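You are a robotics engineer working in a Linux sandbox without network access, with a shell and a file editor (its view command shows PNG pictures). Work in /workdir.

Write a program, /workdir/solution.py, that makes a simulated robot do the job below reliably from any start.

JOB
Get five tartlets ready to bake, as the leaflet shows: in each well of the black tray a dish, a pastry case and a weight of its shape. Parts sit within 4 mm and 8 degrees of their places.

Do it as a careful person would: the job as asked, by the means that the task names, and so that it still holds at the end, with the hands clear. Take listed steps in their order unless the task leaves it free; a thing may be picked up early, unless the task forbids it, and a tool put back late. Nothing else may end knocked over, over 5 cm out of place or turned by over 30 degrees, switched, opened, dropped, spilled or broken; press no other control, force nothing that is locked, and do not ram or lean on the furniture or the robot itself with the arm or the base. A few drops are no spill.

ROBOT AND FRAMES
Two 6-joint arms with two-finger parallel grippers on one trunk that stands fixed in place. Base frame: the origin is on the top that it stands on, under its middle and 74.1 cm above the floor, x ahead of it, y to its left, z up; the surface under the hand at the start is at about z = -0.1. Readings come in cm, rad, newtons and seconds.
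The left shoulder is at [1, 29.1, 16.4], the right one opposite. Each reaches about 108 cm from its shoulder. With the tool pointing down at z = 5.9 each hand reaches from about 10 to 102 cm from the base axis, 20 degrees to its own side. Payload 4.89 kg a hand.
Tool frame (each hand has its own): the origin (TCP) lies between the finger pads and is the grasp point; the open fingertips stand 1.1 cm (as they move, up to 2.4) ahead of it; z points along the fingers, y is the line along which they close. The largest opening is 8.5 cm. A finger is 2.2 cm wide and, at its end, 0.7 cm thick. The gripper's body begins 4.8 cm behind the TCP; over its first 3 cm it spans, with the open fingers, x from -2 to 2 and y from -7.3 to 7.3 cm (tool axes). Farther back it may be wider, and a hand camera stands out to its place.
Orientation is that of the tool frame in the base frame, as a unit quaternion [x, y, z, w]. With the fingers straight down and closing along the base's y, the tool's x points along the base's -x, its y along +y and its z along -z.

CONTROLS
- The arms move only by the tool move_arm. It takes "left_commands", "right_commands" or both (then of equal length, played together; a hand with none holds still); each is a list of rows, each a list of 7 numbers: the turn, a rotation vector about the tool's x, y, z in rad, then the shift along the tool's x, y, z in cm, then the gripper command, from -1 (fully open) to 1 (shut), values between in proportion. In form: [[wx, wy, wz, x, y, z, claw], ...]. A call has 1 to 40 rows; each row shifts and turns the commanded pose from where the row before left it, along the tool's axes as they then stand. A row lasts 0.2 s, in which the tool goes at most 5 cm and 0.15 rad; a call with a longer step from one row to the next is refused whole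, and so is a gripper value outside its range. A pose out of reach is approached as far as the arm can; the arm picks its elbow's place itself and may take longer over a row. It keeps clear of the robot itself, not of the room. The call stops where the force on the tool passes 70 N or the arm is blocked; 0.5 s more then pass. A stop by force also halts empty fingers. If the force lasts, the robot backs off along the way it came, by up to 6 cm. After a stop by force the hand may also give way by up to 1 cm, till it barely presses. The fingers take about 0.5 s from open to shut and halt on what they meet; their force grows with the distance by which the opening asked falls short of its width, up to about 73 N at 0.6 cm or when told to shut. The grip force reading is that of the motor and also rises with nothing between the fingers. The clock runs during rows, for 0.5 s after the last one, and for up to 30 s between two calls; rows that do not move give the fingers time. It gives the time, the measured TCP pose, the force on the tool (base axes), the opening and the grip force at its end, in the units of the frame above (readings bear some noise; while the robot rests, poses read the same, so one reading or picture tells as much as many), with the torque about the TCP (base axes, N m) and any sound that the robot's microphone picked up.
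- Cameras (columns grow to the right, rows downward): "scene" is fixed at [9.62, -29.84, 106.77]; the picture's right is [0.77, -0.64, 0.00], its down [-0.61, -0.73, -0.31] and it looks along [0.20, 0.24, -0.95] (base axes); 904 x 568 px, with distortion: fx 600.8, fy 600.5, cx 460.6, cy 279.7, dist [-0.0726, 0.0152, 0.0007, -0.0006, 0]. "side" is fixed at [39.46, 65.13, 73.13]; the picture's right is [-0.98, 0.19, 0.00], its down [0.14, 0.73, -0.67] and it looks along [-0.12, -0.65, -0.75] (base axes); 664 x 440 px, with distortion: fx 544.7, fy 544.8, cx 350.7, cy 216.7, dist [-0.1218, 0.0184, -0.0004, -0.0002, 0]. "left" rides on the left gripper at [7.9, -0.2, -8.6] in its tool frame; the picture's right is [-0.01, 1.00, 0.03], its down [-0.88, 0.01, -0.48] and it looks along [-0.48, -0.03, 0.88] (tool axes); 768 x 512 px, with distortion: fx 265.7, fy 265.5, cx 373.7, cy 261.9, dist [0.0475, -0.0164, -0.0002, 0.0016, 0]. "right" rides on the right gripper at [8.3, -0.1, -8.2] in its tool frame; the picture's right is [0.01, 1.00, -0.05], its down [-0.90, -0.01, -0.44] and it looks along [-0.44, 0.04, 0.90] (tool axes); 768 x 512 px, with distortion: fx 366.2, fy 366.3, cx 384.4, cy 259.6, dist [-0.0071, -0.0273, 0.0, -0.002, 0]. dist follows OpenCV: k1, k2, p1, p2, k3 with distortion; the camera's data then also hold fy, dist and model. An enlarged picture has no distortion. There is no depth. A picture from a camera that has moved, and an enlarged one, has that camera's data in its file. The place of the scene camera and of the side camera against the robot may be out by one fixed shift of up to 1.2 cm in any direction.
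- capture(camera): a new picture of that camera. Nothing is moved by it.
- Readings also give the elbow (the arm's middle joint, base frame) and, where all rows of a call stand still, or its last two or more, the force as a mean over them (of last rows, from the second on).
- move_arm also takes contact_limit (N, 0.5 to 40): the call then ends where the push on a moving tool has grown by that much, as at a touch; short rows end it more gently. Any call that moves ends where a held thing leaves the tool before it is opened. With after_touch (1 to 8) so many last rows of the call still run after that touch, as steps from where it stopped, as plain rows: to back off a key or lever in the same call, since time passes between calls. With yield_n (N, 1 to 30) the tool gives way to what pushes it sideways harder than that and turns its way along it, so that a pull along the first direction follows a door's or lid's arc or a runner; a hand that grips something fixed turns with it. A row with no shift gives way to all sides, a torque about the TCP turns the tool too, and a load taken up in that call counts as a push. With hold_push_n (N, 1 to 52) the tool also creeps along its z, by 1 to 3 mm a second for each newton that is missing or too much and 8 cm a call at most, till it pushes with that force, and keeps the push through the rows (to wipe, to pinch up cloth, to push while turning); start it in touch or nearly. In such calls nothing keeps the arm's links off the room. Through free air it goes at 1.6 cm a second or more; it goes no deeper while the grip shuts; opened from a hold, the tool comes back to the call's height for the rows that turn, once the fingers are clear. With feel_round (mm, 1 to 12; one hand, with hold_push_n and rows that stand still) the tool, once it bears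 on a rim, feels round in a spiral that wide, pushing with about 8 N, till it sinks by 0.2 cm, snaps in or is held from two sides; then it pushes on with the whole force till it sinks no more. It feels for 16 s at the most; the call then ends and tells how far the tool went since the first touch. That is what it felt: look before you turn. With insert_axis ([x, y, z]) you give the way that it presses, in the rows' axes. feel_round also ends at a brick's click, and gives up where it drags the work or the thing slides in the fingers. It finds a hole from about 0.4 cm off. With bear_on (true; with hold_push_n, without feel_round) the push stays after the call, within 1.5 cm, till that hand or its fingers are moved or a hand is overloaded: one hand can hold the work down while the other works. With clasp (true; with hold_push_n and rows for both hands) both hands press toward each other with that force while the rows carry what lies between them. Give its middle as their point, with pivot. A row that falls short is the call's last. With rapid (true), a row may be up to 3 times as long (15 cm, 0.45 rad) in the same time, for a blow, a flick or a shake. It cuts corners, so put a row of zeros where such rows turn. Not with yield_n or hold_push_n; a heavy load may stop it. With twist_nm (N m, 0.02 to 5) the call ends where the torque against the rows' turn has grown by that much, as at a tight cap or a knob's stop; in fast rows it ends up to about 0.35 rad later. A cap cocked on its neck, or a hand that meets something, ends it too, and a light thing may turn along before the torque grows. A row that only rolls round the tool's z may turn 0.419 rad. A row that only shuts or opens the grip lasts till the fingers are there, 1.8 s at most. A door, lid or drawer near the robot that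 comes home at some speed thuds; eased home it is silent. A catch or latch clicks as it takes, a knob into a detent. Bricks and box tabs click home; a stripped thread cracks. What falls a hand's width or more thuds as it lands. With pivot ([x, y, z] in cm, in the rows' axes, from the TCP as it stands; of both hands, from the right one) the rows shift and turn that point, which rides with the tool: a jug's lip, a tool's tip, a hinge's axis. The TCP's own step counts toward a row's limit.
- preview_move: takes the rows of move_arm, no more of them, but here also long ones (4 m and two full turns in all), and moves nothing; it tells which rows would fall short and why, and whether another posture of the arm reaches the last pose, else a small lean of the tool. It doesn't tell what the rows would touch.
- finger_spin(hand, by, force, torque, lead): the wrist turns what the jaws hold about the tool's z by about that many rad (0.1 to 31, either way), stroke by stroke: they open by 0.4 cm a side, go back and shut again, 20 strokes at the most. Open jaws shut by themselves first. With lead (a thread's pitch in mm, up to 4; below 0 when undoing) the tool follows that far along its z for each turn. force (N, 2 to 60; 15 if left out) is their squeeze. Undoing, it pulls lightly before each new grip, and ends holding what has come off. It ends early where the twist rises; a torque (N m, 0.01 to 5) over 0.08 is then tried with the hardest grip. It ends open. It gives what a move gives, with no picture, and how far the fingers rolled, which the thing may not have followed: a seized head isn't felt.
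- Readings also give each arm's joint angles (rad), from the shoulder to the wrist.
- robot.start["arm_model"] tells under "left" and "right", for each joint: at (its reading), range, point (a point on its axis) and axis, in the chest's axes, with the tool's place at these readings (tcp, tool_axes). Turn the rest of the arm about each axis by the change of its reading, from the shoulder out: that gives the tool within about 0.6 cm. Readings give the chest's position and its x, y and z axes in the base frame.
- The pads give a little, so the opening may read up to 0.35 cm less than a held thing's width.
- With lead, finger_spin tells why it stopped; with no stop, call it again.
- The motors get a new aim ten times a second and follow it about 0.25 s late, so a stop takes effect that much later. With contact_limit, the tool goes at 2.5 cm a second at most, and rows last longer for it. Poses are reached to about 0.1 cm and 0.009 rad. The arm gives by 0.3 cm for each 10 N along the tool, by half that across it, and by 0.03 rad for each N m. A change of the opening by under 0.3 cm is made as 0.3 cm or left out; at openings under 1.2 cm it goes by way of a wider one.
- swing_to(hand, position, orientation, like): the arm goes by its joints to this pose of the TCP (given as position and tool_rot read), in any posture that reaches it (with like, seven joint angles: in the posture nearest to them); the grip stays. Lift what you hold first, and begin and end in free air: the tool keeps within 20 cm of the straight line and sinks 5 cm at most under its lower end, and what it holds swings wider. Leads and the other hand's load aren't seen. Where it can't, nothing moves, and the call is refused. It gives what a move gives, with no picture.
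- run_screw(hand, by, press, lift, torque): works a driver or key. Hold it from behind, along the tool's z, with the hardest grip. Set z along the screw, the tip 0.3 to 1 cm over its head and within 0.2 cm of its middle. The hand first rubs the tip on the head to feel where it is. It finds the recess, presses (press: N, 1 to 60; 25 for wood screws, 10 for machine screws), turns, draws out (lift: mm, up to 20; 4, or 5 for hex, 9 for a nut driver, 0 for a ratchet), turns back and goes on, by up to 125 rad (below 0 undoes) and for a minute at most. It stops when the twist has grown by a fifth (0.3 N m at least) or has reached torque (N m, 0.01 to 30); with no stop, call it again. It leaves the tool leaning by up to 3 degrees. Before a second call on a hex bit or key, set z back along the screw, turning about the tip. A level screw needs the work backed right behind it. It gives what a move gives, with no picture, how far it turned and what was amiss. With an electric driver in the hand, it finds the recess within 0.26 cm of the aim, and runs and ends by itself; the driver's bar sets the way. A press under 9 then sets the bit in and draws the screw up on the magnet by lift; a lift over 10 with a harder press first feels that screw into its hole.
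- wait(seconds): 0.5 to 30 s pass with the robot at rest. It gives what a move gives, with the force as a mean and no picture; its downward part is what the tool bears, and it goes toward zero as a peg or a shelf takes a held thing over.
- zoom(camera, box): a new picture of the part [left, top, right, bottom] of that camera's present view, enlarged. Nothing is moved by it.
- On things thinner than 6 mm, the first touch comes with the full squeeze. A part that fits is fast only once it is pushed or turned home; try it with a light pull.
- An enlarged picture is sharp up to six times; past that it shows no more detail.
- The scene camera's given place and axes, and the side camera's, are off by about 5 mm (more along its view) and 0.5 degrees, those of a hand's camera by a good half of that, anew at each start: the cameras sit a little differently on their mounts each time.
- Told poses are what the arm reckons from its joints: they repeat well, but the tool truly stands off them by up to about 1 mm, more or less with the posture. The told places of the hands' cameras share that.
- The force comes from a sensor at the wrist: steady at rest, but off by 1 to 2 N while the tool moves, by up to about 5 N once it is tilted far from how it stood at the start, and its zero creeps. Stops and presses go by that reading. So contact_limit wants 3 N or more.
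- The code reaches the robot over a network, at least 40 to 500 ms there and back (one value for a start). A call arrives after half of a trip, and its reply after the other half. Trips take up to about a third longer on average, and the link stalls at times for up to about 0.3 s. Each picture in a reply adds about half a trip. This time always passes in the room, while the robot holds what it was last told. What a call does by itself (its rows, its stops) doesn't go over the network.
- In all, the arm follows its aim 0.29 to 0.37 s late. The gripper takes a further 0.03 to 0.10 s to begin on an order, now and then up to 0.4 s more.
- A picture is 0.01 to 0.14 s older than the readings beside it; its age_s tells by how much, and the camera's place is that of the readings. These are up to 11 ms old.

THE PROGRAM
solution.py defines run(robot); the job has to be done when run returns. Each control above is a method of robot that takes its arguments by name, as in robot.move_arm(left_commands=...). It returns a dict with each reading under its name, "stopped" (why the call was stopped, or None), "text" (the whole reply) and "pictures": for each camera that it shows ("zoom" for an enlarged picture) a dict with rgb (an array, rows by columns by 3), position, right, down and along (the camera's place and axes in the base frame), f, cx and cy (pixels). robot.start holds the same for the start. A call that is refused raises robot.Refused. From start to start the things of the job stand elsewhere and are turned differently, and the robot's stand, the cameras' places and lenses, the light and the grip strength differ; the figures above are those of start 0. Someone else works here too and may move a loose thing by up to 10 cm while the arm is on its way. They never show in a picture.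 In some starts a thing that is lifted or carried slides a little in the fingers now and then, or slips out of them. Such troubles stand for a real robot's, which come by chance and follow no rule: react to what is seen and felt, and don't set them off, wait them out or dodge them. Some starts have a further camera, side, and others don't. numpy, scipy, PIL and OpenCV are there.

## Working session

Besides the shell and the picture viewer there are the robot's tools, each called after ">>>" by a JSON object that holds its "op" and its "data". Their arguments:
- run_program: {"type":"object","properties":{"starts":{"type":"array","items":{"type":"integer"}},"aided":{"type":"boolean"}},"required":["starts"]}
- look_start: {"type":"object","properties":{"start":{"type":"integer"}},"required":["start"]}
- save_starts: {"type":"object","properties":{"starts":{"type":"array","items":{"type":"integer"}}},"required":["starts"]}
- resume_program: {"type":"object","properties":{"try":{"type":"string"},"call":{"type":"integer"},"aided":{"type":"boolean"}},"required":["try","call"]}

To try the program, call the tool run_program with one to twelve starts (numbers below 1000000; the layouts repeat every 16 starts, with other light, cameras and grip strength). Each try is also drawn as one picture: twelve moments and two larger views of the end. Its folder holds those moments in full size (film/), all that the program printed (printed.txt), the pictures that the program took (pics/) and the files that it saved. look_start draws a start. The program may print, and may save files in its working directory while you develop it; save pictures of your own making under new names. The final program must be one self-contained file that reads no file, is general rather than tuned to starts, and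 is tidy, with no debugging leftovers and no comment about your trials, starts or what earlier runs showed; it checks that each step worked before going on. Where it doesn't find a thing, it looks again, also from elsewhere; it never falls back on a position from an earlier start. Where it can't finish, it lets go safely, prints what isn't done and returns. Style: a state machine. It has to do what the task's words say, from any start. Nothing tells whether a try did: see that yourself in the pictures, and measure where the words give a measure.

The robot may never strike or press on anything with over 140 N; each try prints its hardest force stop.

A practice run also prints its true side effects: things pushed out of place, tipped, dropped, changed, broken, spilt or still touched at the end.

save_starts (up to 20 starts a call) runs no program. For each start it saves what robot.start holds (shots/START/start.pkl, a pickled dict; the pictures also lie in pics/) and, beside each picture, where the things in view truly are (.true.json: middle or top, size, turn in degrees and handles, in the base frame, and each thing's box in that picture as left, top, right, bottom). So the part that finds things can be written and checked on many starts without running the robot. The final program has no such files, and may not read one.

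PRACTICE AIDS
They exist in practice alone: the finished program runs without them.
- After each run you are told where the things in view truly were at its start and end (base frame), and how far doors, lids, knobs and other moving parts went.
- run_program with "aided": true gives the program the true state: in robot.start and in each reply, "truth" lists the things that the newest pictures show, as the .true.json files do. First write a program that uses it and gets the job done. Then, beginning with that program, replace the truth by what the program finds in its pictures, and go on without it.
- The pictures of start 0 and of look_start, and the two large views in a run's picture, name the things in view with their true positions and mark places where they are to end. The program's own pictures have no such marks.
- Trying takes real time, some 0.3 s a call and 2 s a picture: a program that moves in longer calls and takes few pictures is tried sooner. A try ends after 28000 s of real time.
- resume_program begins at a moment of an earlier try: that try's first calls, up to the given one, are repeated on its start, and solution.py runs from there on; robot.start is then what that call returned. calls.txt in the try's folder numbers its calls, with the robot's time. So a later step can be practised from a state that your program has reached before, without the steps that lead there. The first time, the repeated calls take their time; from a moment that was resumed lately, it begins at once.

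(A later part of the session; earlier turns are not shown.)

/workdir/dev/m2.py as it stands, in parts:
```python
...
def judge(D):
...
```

```bash
cd /workdir && md5sum solution.py && wc -l solution.py && ls && cat dev/m2.py && ls -d tries/* runs/* 2>/dev/null | tail -20
```

```text
1a3e5128553d1b983335e34e78aadd41  solution.py
1571 solution.py
dev
mk.sh
pics
runs
shots
solution.py
src
src_v1
src_v2
src_v3
src_v4
src_v5
start0
import numpy as np
# tray x y z yaw ; then 15 parts in the reported order (3 x round dish/case/weight, 2 x square dish/case/weight with yaw)
D={
102:"26.2 -9.7 0.0 -89|30.5 -18.4 .9;30.2 -.8 1.5;30.1 -.8 2.5;30.3 -9.5 .9;30.4 -9.6 1.5;30.3 -9.6 2.5;30.2 -.9 .9;30.5 -18.4 1.5;30.5 -18.4 2.5;21.8 -5.4 .9 91;21.8 -5.4 1.5 -89;21.9 -14.2 2.5 -178;21.9 -14.2 .9 -89;22.0 -14.1 1.5 1;21.9 -5.4 2.5 91",
103:"27.4 1.1 -.4 -90|31.6 9.8 .4;31.6 9.9 1;31.6 9.9 2.1;31.6 -7.6 .4;31.7 -7.6 1;31.5 1.2 2.1;31.5 1 .4;31.6 1.2 1;31.5 -7.6 2.1;23.1 5.4 .4 -90;23.1 -3.3 1 -90;23.1 5.5 2.1 -90;23.1 -3.3 .4 0;23 5.5 1 91;23.1 -3.4 2.1 -90",
104:"27.8 8 .4 -96|31 -1.3 1.2;32 7.5 1.8;33.1 16.3 2.9;31.9 7.6 1.2;31 -1.3 1.8;32.1 7.5 2.9;33 16.3 1.2;32.9 16.3 1.8;30.9 -1.3 2.9;23.1 4.1 1.2 84;24.1 12.8 1.8 -96;24.3 12.8 2.9 174;24.2 12.9 1.2 173;23.1 4.1 1.8 -96;23.2 4.1 2.9 175",
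105:"26.4 1.6 .3 -103|30.5 .8 1.2;30.4 .7 1.7;32.3 9.4 2.8;28.6 -7.8 1.2;28.6 -7.8 1.7;30.4 .7 2.8;32.3 9.4 1.2;32.3 9.3 1.7;28.5 -7.9 2.8;23.3 6.9 1.2 -103;23.3 7 1.7 167;21.2 -1.7 2.8 168;21.4 -1.7 1.2 78;21.3 -1.8 1.7 168;23.3 7.1 2.8 -13",
106:"22 .4 .5 -92|26.3 .3 1.4;26.5 9.1 2;26.4 9.2 3;26 -8.5 1.4;26.3 .3 2;26.2 .4 3;26.5 9.1 1.4;25.9 -8.4 2;25.9 -8.3 3;17.9 5 1.4 -2;17.9 5.1 2 -92;17.7 -3.9 3 -92;17.7 -3.8 1.4 -1;17.6 -3.8 2 178;17.7 5 3 179",
107:"25.1 5.8 -.1 -104|27 -3.7 .8;31.2 13.5 1.4;31.2 13.4 2.4;31.2 13.4 .8;27.1 -3.7 1.4;29.3 4.7 2.4;29.1 4.7 .8;29.1 4.7 1.4;27 -3.8 2.4;22 11.1 .8 -14;22 11.2 1.4 166;22.1 11.2 2.4 -14;19.9 2.6 .8 -14;19.8 2.6 1.4 -104;19.8 2.5 2.4 -104",
108:"27.5 8.1 -.1 -96|30.7 -1.1 .7;32.7 16.5 1.3;32.8 16.5 2.3;32.6 16.5 .7;30.7 -1 1.3;31.7 7.7 2.3;31.7 7.7 .7;31.6 7.7 1.3;30.6 -.9 2.3;23.7 13 .7 173;23.7 13 1.3 84;23.7 13.1 2.3 173;22.9 4.3 .7 174;22.9 4.2 1.3 83;22.9 4.2 2.3 174",
109:"24.5 6.3 .1 -91|28.4 -2.6 1;28.9 15 1.6;28.4 -2.5 2.6;29 15 1;28.4 -2.5 1.6;29 15 2.6;28.7 6.1 1;28.7 6.2 1.6;28.8 6.2 2.6;20.1 2.1 1 -91;20.5 10.8 1.6 -2;20.2 2 2.6 179;20.4 10.7 1 88;20.1 2.1 1.6 179;20.5 10.9 2.6 179",
110:"29.3 4.7 .4 -84|34.3 -3.7 1.2;32.5 13.9 1.8;32.5 13.9 2.8;33.5 5.3 1.2;34.3 -3.6 1.8;33.4 5.1 2.8;32.5 13.9 1.2;33.4 5.2 1.8;34.2 -3.6 2.8;24.6 8.7 1.2 -84;25.6 -.1 1.8 6;25.5 -.2 2.8 -84;25.5 -.1 1.2 -84;24.6 8.8 1.8 -174;24.5 8.7 2.8 96",
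111:"26.6 -7.5 0 -82|30.8 -7 .8;32 -15.7 1.4;31.9 -15.8 2.5;32 -15.7 .8;30.8 -6.9 1.4;30.7 -6.9 2.5;29.7 1.7 .8;29.6 1.8 1.4;29.7 1.8 2.5;21.9 -3.7 .8 7;21.9 -3.6 1.4 7;21.8 -3.7 2.5 -83;23.1 -12.5 .8 7;23 -12.4 1.4 -172;23 -12.2 2.5 -173",
112:"26.7 -12.9 .5 -86|30.9 -12.7 1.3;30.9 -12.6 1.9;30.1 -3.8 3;31.5 -21.5 1.3;31.5 -21.5 1.9;31.3 -21.5 3;30.3 -3.9 1.3;30.2 -3.9 1.9;30.8 -12.6 3;22.7 -17.7 1.3 94;22.2 -8.7 1.9 4;22.2 -8.9 3 -176;22.2 -8.8 1.3 -176;22.7 -17.6 1.9 94;22.8 -17.7 3 93",
113:"19 -10.2 .1 111|18.3 -19.9 1;15.1 -11.7 1.6;15 -11.6 2.6;12 -3.5 1;12 -3.5 1.6;18.3 -19.8 2.6;15.1 -11.8 1;18.3 -19.9 1.6;11.9 -3.4 2.6;24.5 -12.7 1 -69;24.5 -12.7 1.6 21;24.5 -12.9 2.6 -69;21.3 -4.6 1 111;21.3 -4.6 1.6 112;21.4 -4.6 2.6 111"}
def judge(D):
  for k,s in D.items():
    t,p=s.split('|'); x,y,z,a=map(float,t.split()); c,n=np.cos(np.radians(a)),np.sin(np.radians(a))
    W=np.array([(-8.8,4.2),(0,4.2),(8.8,4.2),(-4.4,-4.2),(4.4,-4.2)])@[[c,n],[-n,c]]+[x,y]
    used=set(); E=[];A=[]
    for i,q in enumerate(p.split(';')):
        q=list(map(float,q.split())); ws=range(3) if i<9 else (3,4); w=min(ws,key=lambda w:np.hypot(*(W[w]-q[:2])))
        used.add((w,i%3)); E.append(np.linalg.norm([*(W[w]-q[:2]),q[2]-z-(.83,1.43,2.47)[i%3]]))
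        if i>=9: A.append(abs((q[3]-a+45)%90-45))
    print(k,len(used),f'max {10*max(E):.1f} mm {max(A):.0f} deg')
if __name__=='__main__': judge(D)
runs/027_start70012
runs/027_start80009
runs/027_start900014
runs/028_start70012
runs/028_start92
runs/029_start120
runs/029_start121
runs/029_start122
runs/029_start124
runs/030_start125
runs/031_start126
runs/031_start127
runs/031_start128
runs/031_start129
runs/031_start130
runs/031_start131
runs/031_start132
runs/031_start133
runs/031_start134
runs/031_start135
```

>>> {"op": "run_program", "data": {"starts": [136,137,138,139,140,141], "aided": false}}

```text
start 136: the program ran to its end; ended at 670 s after 368 calls; force stops 0; side effects: none; picture: runs/032_start136/film.png
truly, at the start (base frame, cm): tartlet tray middle [27.8, 8.0, 0.4], turned -96.0 degrees; round tartlet dish middle [20.9, -15.9, 1.8], turned 45.0 degrees; round pastry case middle [29.4, -37.7, 2.0], turned 61.0 degrees; round pastry weight middle [42.6, 21.6, 2.7], turned -59.0 degrees; round tartlet dish middle [22.2, 38.8, 1.8], turned -157.0 degrees; round pastry case middle [10.7, -20.3, 1.0], turned -62.0 degrees; round pastry weight middle [42.7, 7.9, 2.7], turned 15.0 degrees; round tartlet dish middle [17.5, 25.0, 0.8], turned -53.0 degrees; round pastry case middle [30.4, 27.1, 2.0], turned 135.0 degrees; round pastry weight middle [40.6, 2.7, 2.7], turned 163.0 degrees; square tartlet dish middle [30.3, -22.6, 1.8], turned 70.0 degrees; square pastry case middle [36.8, 43.4, 2.0], turned -45.0 degrees; square pastry weight middle [41.8, 14.9, 2.7], turned 127.0 degrees; square tartlet dish middle [17.2, 49.0, 0.8], turned -139.0 degrees; square pastry case middle [19.0, -28.4, 2.0], turned -117.0 degrees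; square pastry weight middle [42.0, -6.3, 2.7], turned 137.0 degrees
truly, at the end (base frame, cm): tartlet tray middle [27.8, 8.0, 0.4], turned -96.0 degrees; round tartlet dish middle [31.0, -1.2, 1.2], turned 53.0 degrees; round pastry case middle [31.0, -1.1, 1.8], turned 57.0 degrees; round pastry weight middle [32.9, 16.3, 2.9], turned -66.0 degrees; round tartlet dish middle [32.8, 16.4, 1.2], turned 167.0 degrees; round pastry case middle [31.9, 7.6, 1.8], turned -53.0 degrees; round pastry weight middle [31.9, 7.6, 2.9], turned 8.0 degrees; round tartlet dish middle [31.9, 7.7, 1.2], turned -59.0 degrees; round pastry case middle [32.8, 16.4, 1.8], turned 127.0 degrees; round pastry weight middle [30.9, -1.2, 2.9], turned 157.0 degrees; square tartlet dish middle [24.0, 12.9, 1.2], turned 84.0 degrees; square pastry case middle [24.0, 12.9, 1.8], turned -96.0 degrees; square pastry weight middle [24.1, 12.9, 2.9], turned 174.0 degrees; square tartlet dish middle [23.2, 4.1, 1.2], turned 174.0 degrees; square pastry case middle [23.1, 4.1, 1.8], turned -96.0 degrees; square pastry weight middle [22.9, 4.1, 2.9], turned 174.0 degrees
Setback: the square dish has to be found again: it isn't where it was.
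All five tartlets are ready to bake.

start 137: the program ran to its end; ended at 643 s after 359 calls; force stops 0; side effects: none; picture: runs/032_start137/film.png
truly, at the start (base frame, cm): tartlet tray middle [26.4, 1.6, 0.3], turned -103.0 degrees; round tartlet dish middle [40.5, 26.7, 1.8], turned 114.0 degrees; round pastry case middle [24.8, -20.1, 2.0], turned -157.0 degrees; round pastry weight middle [41.2, 13.0, 2.7], turned -62.0 degrees; round tartlet dish middle [22.1, -35.3, 1.8], turned -12.0 degrees; round pastry case middle [30.6, -35.5, 2.0], turned -2.0 degrees; round pastry weight middle [40.1, -6.8, 2.7], turned -171.0 degrees; round tartlet dish middle [19.5, 18.4, 0.8], turned -126.0 degrees; round pastry case middle [10.9, -16.2, 1.0], turned -163.0 degrees; round pastry weight middle [37.4, -13.1, 2.7], turned -78.0 degrees; square tartlet dish middle [37.5, 36.6, 1.8], turned -34.0 degrees; square pastry case middle [27.7, 42.2, 2.0], turned 119.0 degrees; square pastry weight middle [40.7, 7.2, 2.7], turned 117.0 degrees; square tartlet dish middle [17.1, 29.3, 0.8], turned 113.0 degrees; square pastry case middle [11.0, -25.2, 1.0], turned 155.0 degrees; square pastry weight middle [41.6, 1.1, 2.7], turned -40.0 degrees
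truly, at the end (base frame, cm): tartlet tray middle [26.4, 1.6, 0.3], turned -103.0 degrees; round tartlet dish middle [30.4, 0.7, 1.2], turned 117.0 degrees; round pastry case middle [30.5, 0.7, 1.7], turned -153.0 degrees; round pastry weight middle [32.5, 9.4, 2.8], turned -59.0 degrees; round tartlet dish middle [28.6, -7.9, 1.2], turned 5.0 degrees; round pastry case middle [28.6, -7.9, 1.7], turned -1.0 degrees; round pastry weight middle [30.5, 0.6, 2.8], turned -166.0 degrees; round tartlet dish middle [32.5, 9.4, 1.2], turned -124.0 degrees; round pastry case middle [32.4, 9.3, 1.7], turned -162.0 degrees; round pastry weight middle [28.4, -7.9, 2.8], turned -75.0 degrees; square tartlet dish middle [23.2, 6.9, 1.2], turned -103.0 degrees; square pastry case middle [23.3, 6.8, 1.7], turned 167.0 degrees; square pastry weight middle [21.4, -1.5, 2.8], turned 167.0 degrees; square tartlet dish middle [21.4, -1.7, 1.2], turned 77.0 degrees; square pastry case middle [21.3, -1.6, 1.7], turned 167.0 degrees; square pastry weight middle [23.3, 6.9, 2.8], turned -10.0 degrees
Setback: the square weight has to be found again: it doesn't sit right.
All five tartlets are ready to bake.

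start 138: the program ran to its end; ended at 622 s after 356 calls; force stops 0; side effects: none; picture: runs/032_start138/film.png
truly, at the start (base frame, cm): tartlet tray middle [22.0, 0.4, 0.5], turned -92.0 degrees; round tartlet dish middle [30.3, 28.1, 2.0], turned 43.0 degrees; round pastry case middle [31.2, -20.6, 2.2], turned 106.0 degrees; round pastry weight middle [39.8, 15.1, 1.9], turned 22.0 degrees; round tartlet dish middle [25.7, 41.6, 2.0], turned -113.0 degrees; round pastry case middle [10.7, -19.6, 1.2], turned 57.0 degrees; round pastry weight middle [39.7, -6.9, 2.9], turned -8.0 degrees; round tartlet dish middle [15.6, 19.9, 1.0], turned 61.0 degrees; round pastry case middle [19.1, -17.5, 2.2], turned -156.0 degrees; round pastry weight middle [37.9, -12.1, 2.9], turned -154.0 degrees; square tartlet dish middle [34.3, 41.7, 2.0], turned 0.0 degrees; square pastry case middle [33.8, -29.6, 2.2], turned -47.0 degrees; square pastry weight middle [35.1, 6.6, 2.9], turned -47.0 degrees; square tartlet dish middle [15.7, 29.8, 1.6], turned -20.0 degrees; square pastry case middle [18.1, -38.0, 2.2], turned 103.0 degrees; square pastry weight middle [38.2, -1.5, 2.9], turned 143.0 degrees
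truly, at the end (base frame, cm): tartlet tray middle [22.0, 0.4, 0.5], turned -92.0 degrees; round tartlet dish middle [26.0, -8.5, 1.4], turned 47.0 degrees; round pastry case middle [25.9, -8.5, 2.0], turned 104.0 degrees; round pastry weight middle [26.5, 9.1, 3.0], turned 21.0 degrees; round tartlet dish middle [26.2, 0.2, 1.4], turned -117.0 degrees; round pastry case middle [26.2, 0.3, 2.0], turned 55.0 degrees; round pastry weight middle [26.1, 0.3, 3.0], turned -9.0 degrees; round tartlet dish middle [26.5, 9.1, 1.4], turned 60.0 degrees; round pastry case middle [26.5, 9.1, 2.0], turned -158.0 degrees; round pastry weight middle [25.9, -8.5, 3.0], turned -153.0 degrees; square tartlet dish middle [17.9, 4.9, 1.4], turned -2.0 degrees; square pastry case middle [17.9, 4.9, 2.0], turned -1.0 degrees; square pastry weight middle [17.6, -3.9, 3.0], turned -92.0 degrees; square tartlet dish middle [17.7, -3.9, 1.4], turned -2.0 degrees; square pastry case middle [17.6, -3.8, 2.0], turned 89.0 degrees; square pastry weight middle [17.9, 4.9, 3.0], turned 179.0 degrees
Setback: the round dish has to be found again: it isn't where it was.
All five tartlets are ready to bake.

start 139: the program ran to its end; ended at 710 s after 494 calls; force stops 0; side effects: none; picture: runs/032_start139/film.png
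truly, at the start (base frame, cm): tartlet tray middle [25.1, 5.8, -0.1], turned -104.0 degrees; round tartlet dish middle [31.4, 42.1, 1.4], turned 96.0 degrees; round pastry case middle [37.0, 27.1, 1.6], turned -24.0 degrees; round pastry weight middle [40.0, 16.1, 1.8], turned -126.0 degrees; round tartlet dish middle [28.6, 47.2, 1.4], turned 110.0 degrees; round pastry case middle [32.6, -32.4, 1.6], turned 31.0 degrees; round pastry weight middle [43.7, 12.3, 2.3], turned 84.0 degrees; round tartlet dish middle [33.2, -14.4, 1.4], turned -3.0 degrees; round pastry case middle [13.3, -25.8, 0.6], turned -85.0 degrees; round pastry weight middle [41.0, -7.9, 2.3], turned -125.0 degrees; square tartlet dish middle [25.2, -35.6, 1.4], turned -43.0 degrees; square pastry case middle [39.8, 41.3, 1.6], turned 168.0 degrees; square pastry weight middle [41.7, 5.3, 2.3], turned -53.0 degrees; square tartlet dish middle [19.4, 37.0, 0.4], turned 44.0 degrees; square pastry case middle [13.8, -14.6, 0.6], turned -67.0 degrees; square pastry weight middle [41.3, -0.8, 2.3], turned -145.0 degrees
truly, at the end (base frame, cm): tartlet tray middle [25.1, 5.8, -0.1], turned -104.0 degrees; round tartlet dish middle [29.1, 4.8, 0.8], turned 97.0 degrees; round pastry case middle [31.3, 13.4, 1.4], turned -22.0 degrees; round pastry weight middle [31.2, 13.4, 2.4], turned -130.0 degrees; round tartlet dish middle [31.2, 13.3, 0.8], turned 112.0 degrees; round pastry case middle [27.2, -3.6, 1.4], turned 33.0 degrees; round pastry weight middle [29.2, 4.9, 2.4], turned 90.0 degrees; round tartlet dish middle [27.1, -3.7, 0.8], turned -2.0 degrees; round pastry case middle [29.2, 4.8, 1.4], turned -119.0 degrees; round pastry weight middle [27.2, -3.6, 2.4], turned -124.0 degrees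; square tartlet dish middle [20.1, 2.6, 0.8], turned -14.0 degrees; square pastry case middle [20.0, 2.5, 1.4], turned 166.0 degrees; square pastry weight middle [20.0, 2.6, 2.4], turned -14.0 degrees; square tartlet dish middle [22.0, 11.2, 0.8], turned -13.0 degrees; square pastry case middle [22.1, 11.1, 1.4], turned -13.0 degrees; square pastry weight middle [22.0, 11.2, 2.4], turned -103.0 degrees
Setback: the round case has to be found again: it isn't where it was.
Setback: the round case has to be found again: it slipped out of the fingers.
Setback: the round case stands otherwise than thought.
Setback: the round case stands otherwise than thought.
Setback: the round case stands otherwise than thought.
Setback: the round case has to be found again: no hand can get at it.
Setback: the round case has to be found again: it was set down.
All five tartlets are ready to bake.

start 140: the program ran to its end; ended at 907 s after 489 calls; force stops 0; side effects: none; picture: runs/032_start140/film.png
truly, at the start (base frame, cm): tartlet tray middle [27.5, 8.1, -0.1], turned -96.0 degrees; round tartlet dish middle [40.7, 31.0, 1.0], turned 20.0 degrees; round pastry case middle [37.2, -13.8, 1.2], turned 170.0 degrees; round pastry weight middle [45.8, 20.2, 2.2], turned 79.0 degrees; round tartlet dish middle [26.1, 52.3, 0.8], turned 164.0 degrees; round pastry case middle [13.0, -29.7, 0.5], turned -1.0 degrees; round pastry weight middle [41.2, 5.1, 2.2], turned -165.0 degrees; round tartlet dish middle [27.9, 23.3, 1.4], turned -46.0 degrees; round pastry case middle [25.8, -10.5, 1.5], turned -32.0 degrees; round pastry weight middle [45.0, -5.9, 1.7], turned 83.0 degrees; square tartlet dish middle [31.4, -33.0, 1.3], turned 128.0 degrees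; square pastry case middle [38.0, 47.8, 1.5], turned 108.0 degrees; square pastry weight middle [38.2, 20.5, 1.7], turned -116.0 degrees; square tartlet dish middle [21.0, 37.2, 1.0], turned -176.0 degrees; square pastry case middle [15.4, -8.7, 0.5], turned 67.0 degrees; square pastry weight middle [38.4, -2.0, 2.2], turned 149.0 degrees
truly, at the end (base frame, cm): tartlet tray middle [27.5, 8.1, -0.1], turned -96.0 degrees; round tartlet dish middle [30.6, -1.1, 0.7], turned 27.0 degrees; round pastry case middle [32.6, 16.4, 1.3], turned -179.0 degrees; round pastry weight middle [32.7, 16.4, 2.3], turned 73.0 degrees; round tartlet dish middle [32.6, 16.4, 0.7], turned 82.0 degrees; round pastry case middle [30.6, -1.1, 1.3], turned 39.0 degrees; round pastry weight middle [31.5, 7.7, 2.3], turned -172.0 degrees; round tartlet dish middle [31.6, 7.6, 0.7], turned -52.0 degrees; round pastry case middle [31.6, 7.6, 1.3], turned -23.0 degrees; round pastry weight middle [30.5, -1.0, 2.3], turned 80.0 degrees; square tartlet dish middle [23.7, 13.0, 0.7], turned 174.0 degrees; square pastry case middle [22.7, 4.1, 1.3], turned -7.0 degrees; square pastry weight middle [22.6, 4.2, 2.3], turned 173.0 degrees; square tartlet dish middle [22.7, 4.1, 0.7], turned 172.0 degrees; square pastry case middle [23.8, 13.0, 1.3], turned 84.0 degrees; square pastry weight middle [23.8, 13.0, 2.3], turned 174.0 degrees
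Setback: some things are nowhere to be seen.
Setback: the square case didn't go in.
Setback: the square case has swung in the fingers.
Setback: the square case didn't go in.
Setback: the square case has to be found again: it was set down.
Setback: some things are nowhere to be seen.
All five tartlets are ready to bake.

start 141: the program ran to its end; ended at 699 s after 431 calls; force stops 0; side effects: none; picture: runs/032_start141/film.png
truly, at the start (base frame, cm): tartlet tray middle [24.5, 6.3, 0.1], turned -91.0 degrees; round tartlet dish middle [32.3, -33.0, 1.6], turned 114.0 degrees; round pastry case middle [23.0, 23.9, 1.8], turned -136.0 degrees; round pastry weight middle [42.9, -4.6, 2.5], turned -71.0 degrees; round tartlet dish middle [21.8, 51.0, 0.6], turned -47.0 degrees; round pastry case middle [22.0, -24.5, 1.8], turned 31.0 degrees; round pastry weight middle [42.1, 3.1, 2.5], turned 147.0 degrees; round tartlet dish middle [31.8, -12.8, 1.6], turned 10.0 degrees; round pastry case middle [14.4, -11.9, 0.8], turned -88.0 degrees; round pastry weight middle [44.9, -9.8, 2.5], turned 168.0 degrees; square tartlet dish middle [38.7, 46.7, 1.2], turned 37.0 degrees; square pastry case middle [20.2, 35.4, 1.8], turned 32.0 degrees; square pastry weight middle [37.8, 12.9, 2.5], turned -155.0 degrees; square tartlet dish middle [37.2, 36.0, 1.6], turned 38.0 degrees; square pastry case middle [13.6, -25.7, 0.8], turned 178.0 degrees; square pastry weight middle [39.7, 17.2, 2.5], turned -167.0 degrees
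truly, at the end (base frame, cm): tartlet tray middle [24.5, 6.3, 0.1], turned -91.0 degrees; round tartlet dish middle [28.4, -2.6, 1.0], turned 126.0 degrees; round pastry case middle [28.8, 15.0, 1.6], turned -138.0 degrees; round pastry weight middle [28.4, -2.6, 2.6], turned -72.0 degrees; round tartlet dish middle [28.8, 15.0, 1.0], turned -48.0 degrees; round pastry case middle [28.4, -2.5, 1.6], turned 30.0 degrees; round pastry weight middle [28.8, 15.0, 2.6], turned 146.0 degrees; round tartlet dish middle [28.6, 6.2, 1.0], turned 9.0 degrees; round pastry case middle [28.7, 6.2, 1.6], turned -13.0 degrees; round pastry weight middle [28.7, 6.3, 2.6], turned 167.0 degrees; square tartlet dish middle [20.1, 2.0, 1.0], turned -2.0 degrees; square pastry case middle [20.4, 10.9, 1.6], turned -1.0 degrees; square pastry weight middle [20.2, 1.9, 2.6], turned 179.0 degrees; square tartlet dish middle [20.4, 10.8, 1.0], turned 89.0 degrees; square pastry case middle [20.1, 2.1, 1.6], turned 179.0 degrees; square pastry weight middle [20.5, 10.8, 2.6], turned 178.0 degrees
Setback: a part doesn't seem to sit right.
Setback: a part doesn't seem to sit right.
Setback: the round case stands otherwise than thought.
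Setback: the round case has to be found again: it doesn't sit right.
All five tartlets are ready to bake.
```

```bash
cd /workdir && cat > dev/m3.py <<'EOF'
from m2 import judge
judge({
136:"27.8 8 .4 -96|31 -1.2 1.2;31 -1.1 1.8;32.9 16.3 2.9;32.8 16.4 1.2;31.9 7.6 1.8;31.9 7.6 2.9;31.9 7.7 1.2;32.8 16.4 1.8;30.9 -1.2 2.9;24 12.9 1.2 84;24 12.9 1.8 -96;24.1 12.9 2.9 174;23.2 4.1 1.2 174;23.1 4.1 1.8 -96;22.9 4.1 2.9 174",
137:"26.4 1.6 .3 -103|30.4 .7 1.2;30.5 .7 1.7;32.5 9.4 2.8;28.6 -7.9 1.2;28.6 -7.9 1.7;30.5 .6 2.8;32.5 9.4 1.2;32.4 9.3 1.7;28.4 -7.9 2.8;23.2 6.9 1.2 -103;23.3 6.8 1.7 167;21.4 -1.5 2.8 167;21.4 -1.7 1.2 77;21.3 -1.6 1.7 167;23.3 6.9 2.8 -10",
138:"22 .4 .5 -92|26 -8.5 1.4;25.9 -8.5 2;26.5 9.1 3;26.2 .2 1.4;26.2 .3 2;26.1 .3 3;26.5 9.1 1.4;26.5 9.1 2;25.9 -8.5 3;17.9 4.9 1.4 -2;17.9 4.9 2 -1;17.6 -3.9 3 -92;17.7 -3.9 1.4 -2;17.6 -3.8 2 89;17.9 4.9 3 179",
139:"25.1 5.8 -.1 -104|29.1 4.8 .8;31.3 13.4 1.4;31.2 13.4 2.4;31.2 13.3 .8;27.2 -3.6 1.4;29.2 4.9 2.4;27.1 -3.7 .8;29.2 4.8 1.4;27.2 -3.6 2.4;20.1 2.6 .8 -14;20 2.5 1.4 166;20 2.6 2.4 -14;22 11.2 .8 -13;22.1 11.1 1.4 -13;22 11.2 2.4 -103",
140:"27.5 8.1 -.1 -96|30.6 -1.1 .7;32.6 16.4 1.3;32.7 16.4 2.3;32.6 16.4 .7;30.6 -1.1 1.3;31.5 7.7 2.3;31.6 7.6 .7;31.6 7.6 1.3;30.5 -1 2.3;23.7 13 .7 174;22.7 4.1 1.3 -7;22.6 4.2 2.3 173;22.7 4.1 .7 172;23.8 13 1.3 84;23.8 13 2.3 174",
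141:"24.5 6.3 .1 -91|28.4 -2.6 1;28.8 15 1.6;28.4 -2.6 2.6;28.8 15 1;28.4 -2.5 1.6;28.8 15 2.6;28.6 6.2 1;28.7 6.2 1.6;28.7 6.3 2.6;20.1 2 1 -2;20.4 10.9 1.6 -1;20.2 1.9 2.6 179;20.4 10.8 1 89;20.1 2.1 1.6 179;20.5 10.8 2.6 178"})
EOF
(cd dev && python3 m3.py); for s in 126 127 128 129 130 131 132 133 134 135; do echo "== $s"; cat runs/031_start$s/printed.txt | grep -E "Setback|ready|not done|isn't done"; done; md5sum solution.py; grep -nE "open\(|truth|pickle|imwrite|\.save\(" solution.py
```

```text
136 15 max 2.7 mm 0 deg
137 15 max 2.6 mm 3 deg
138 15 max 1.4 mm 1 deg
139 15 max 2.3 mm 1 deg
140 15 max 2.8 mm 2 deg
141 15 max 1.9 mm 1 deg
== 126
Setback: the round dish has to be found again: it isn't where it was.
Setback: the round dish has to be found again: it slipped out of the fingers.
All five tartlets are ready to bake.
== 127
All five tartlets are ready to bake.
== 128
Setback: the square dish has to be found again: it isn't where it was.
All five tartlets are ready to bake.
== 129
Setback: the round weight has to be found again: it isn't where it was.
All five tartlets are ready to bake.
== 130
Setback: the round dish has to be found again: it isn't where it was.
Setback: a part doesn't seem to sit right.
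All five tartlets are ready to bake.
== 131
All five tartlets are ready to bake.
== 132
All five tartlets are ready to bake.
== 133
All five tartlets are ready to bake.
== 134
All five tartlets are ready to bake.
== 135
Setback: the round dish has to be found again: it isn't where it was.
Setback: the round weight has to be found again: it slipped out of the fingers.
All five tartlets are ready to bake.
1a3e5128553d1b983335e34e78aadd41  solution.py
```

View /workdir/runs/032_start140/film.png

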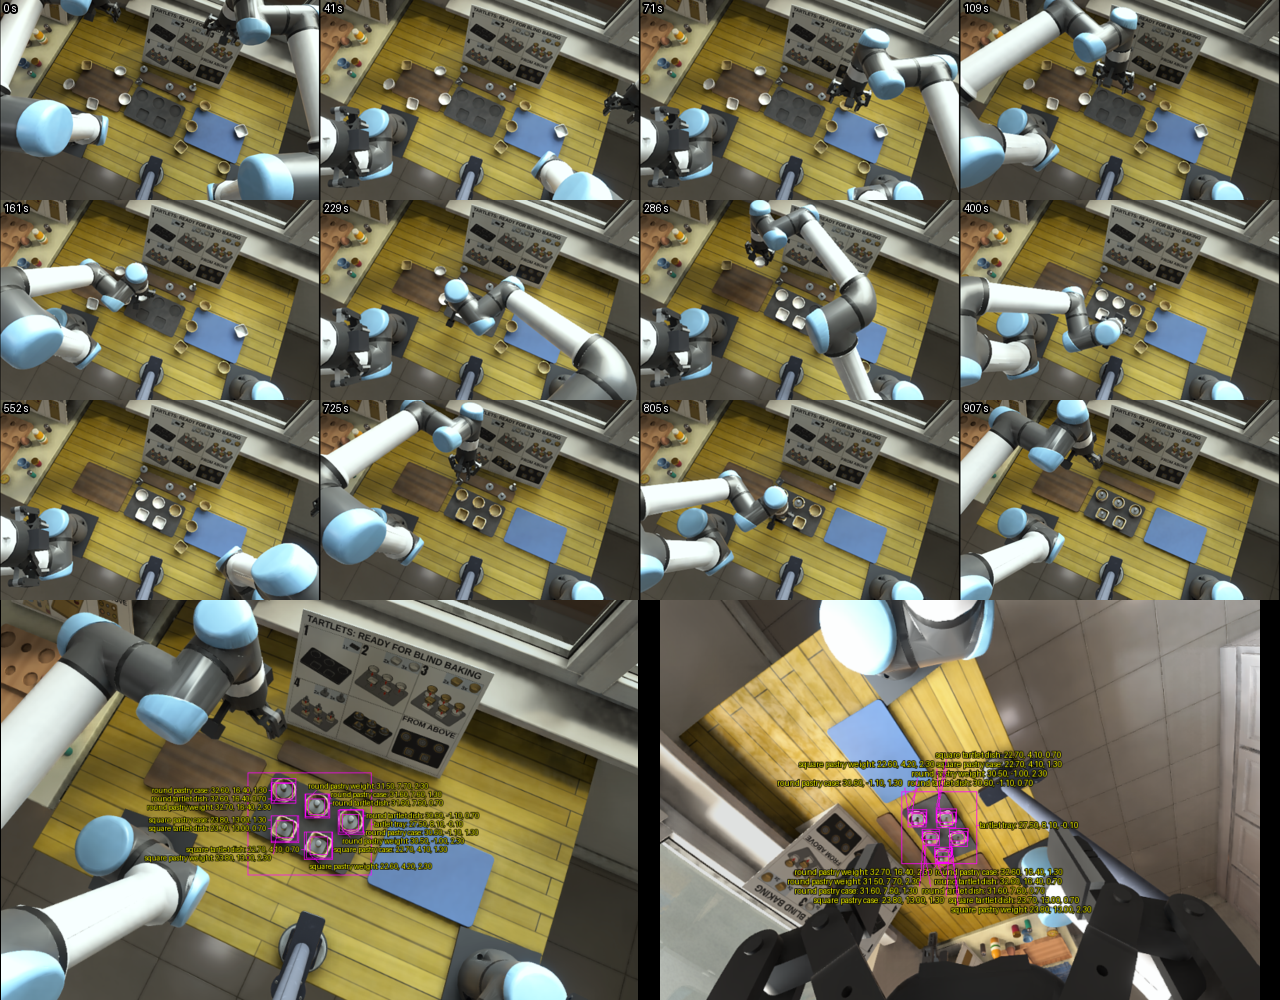

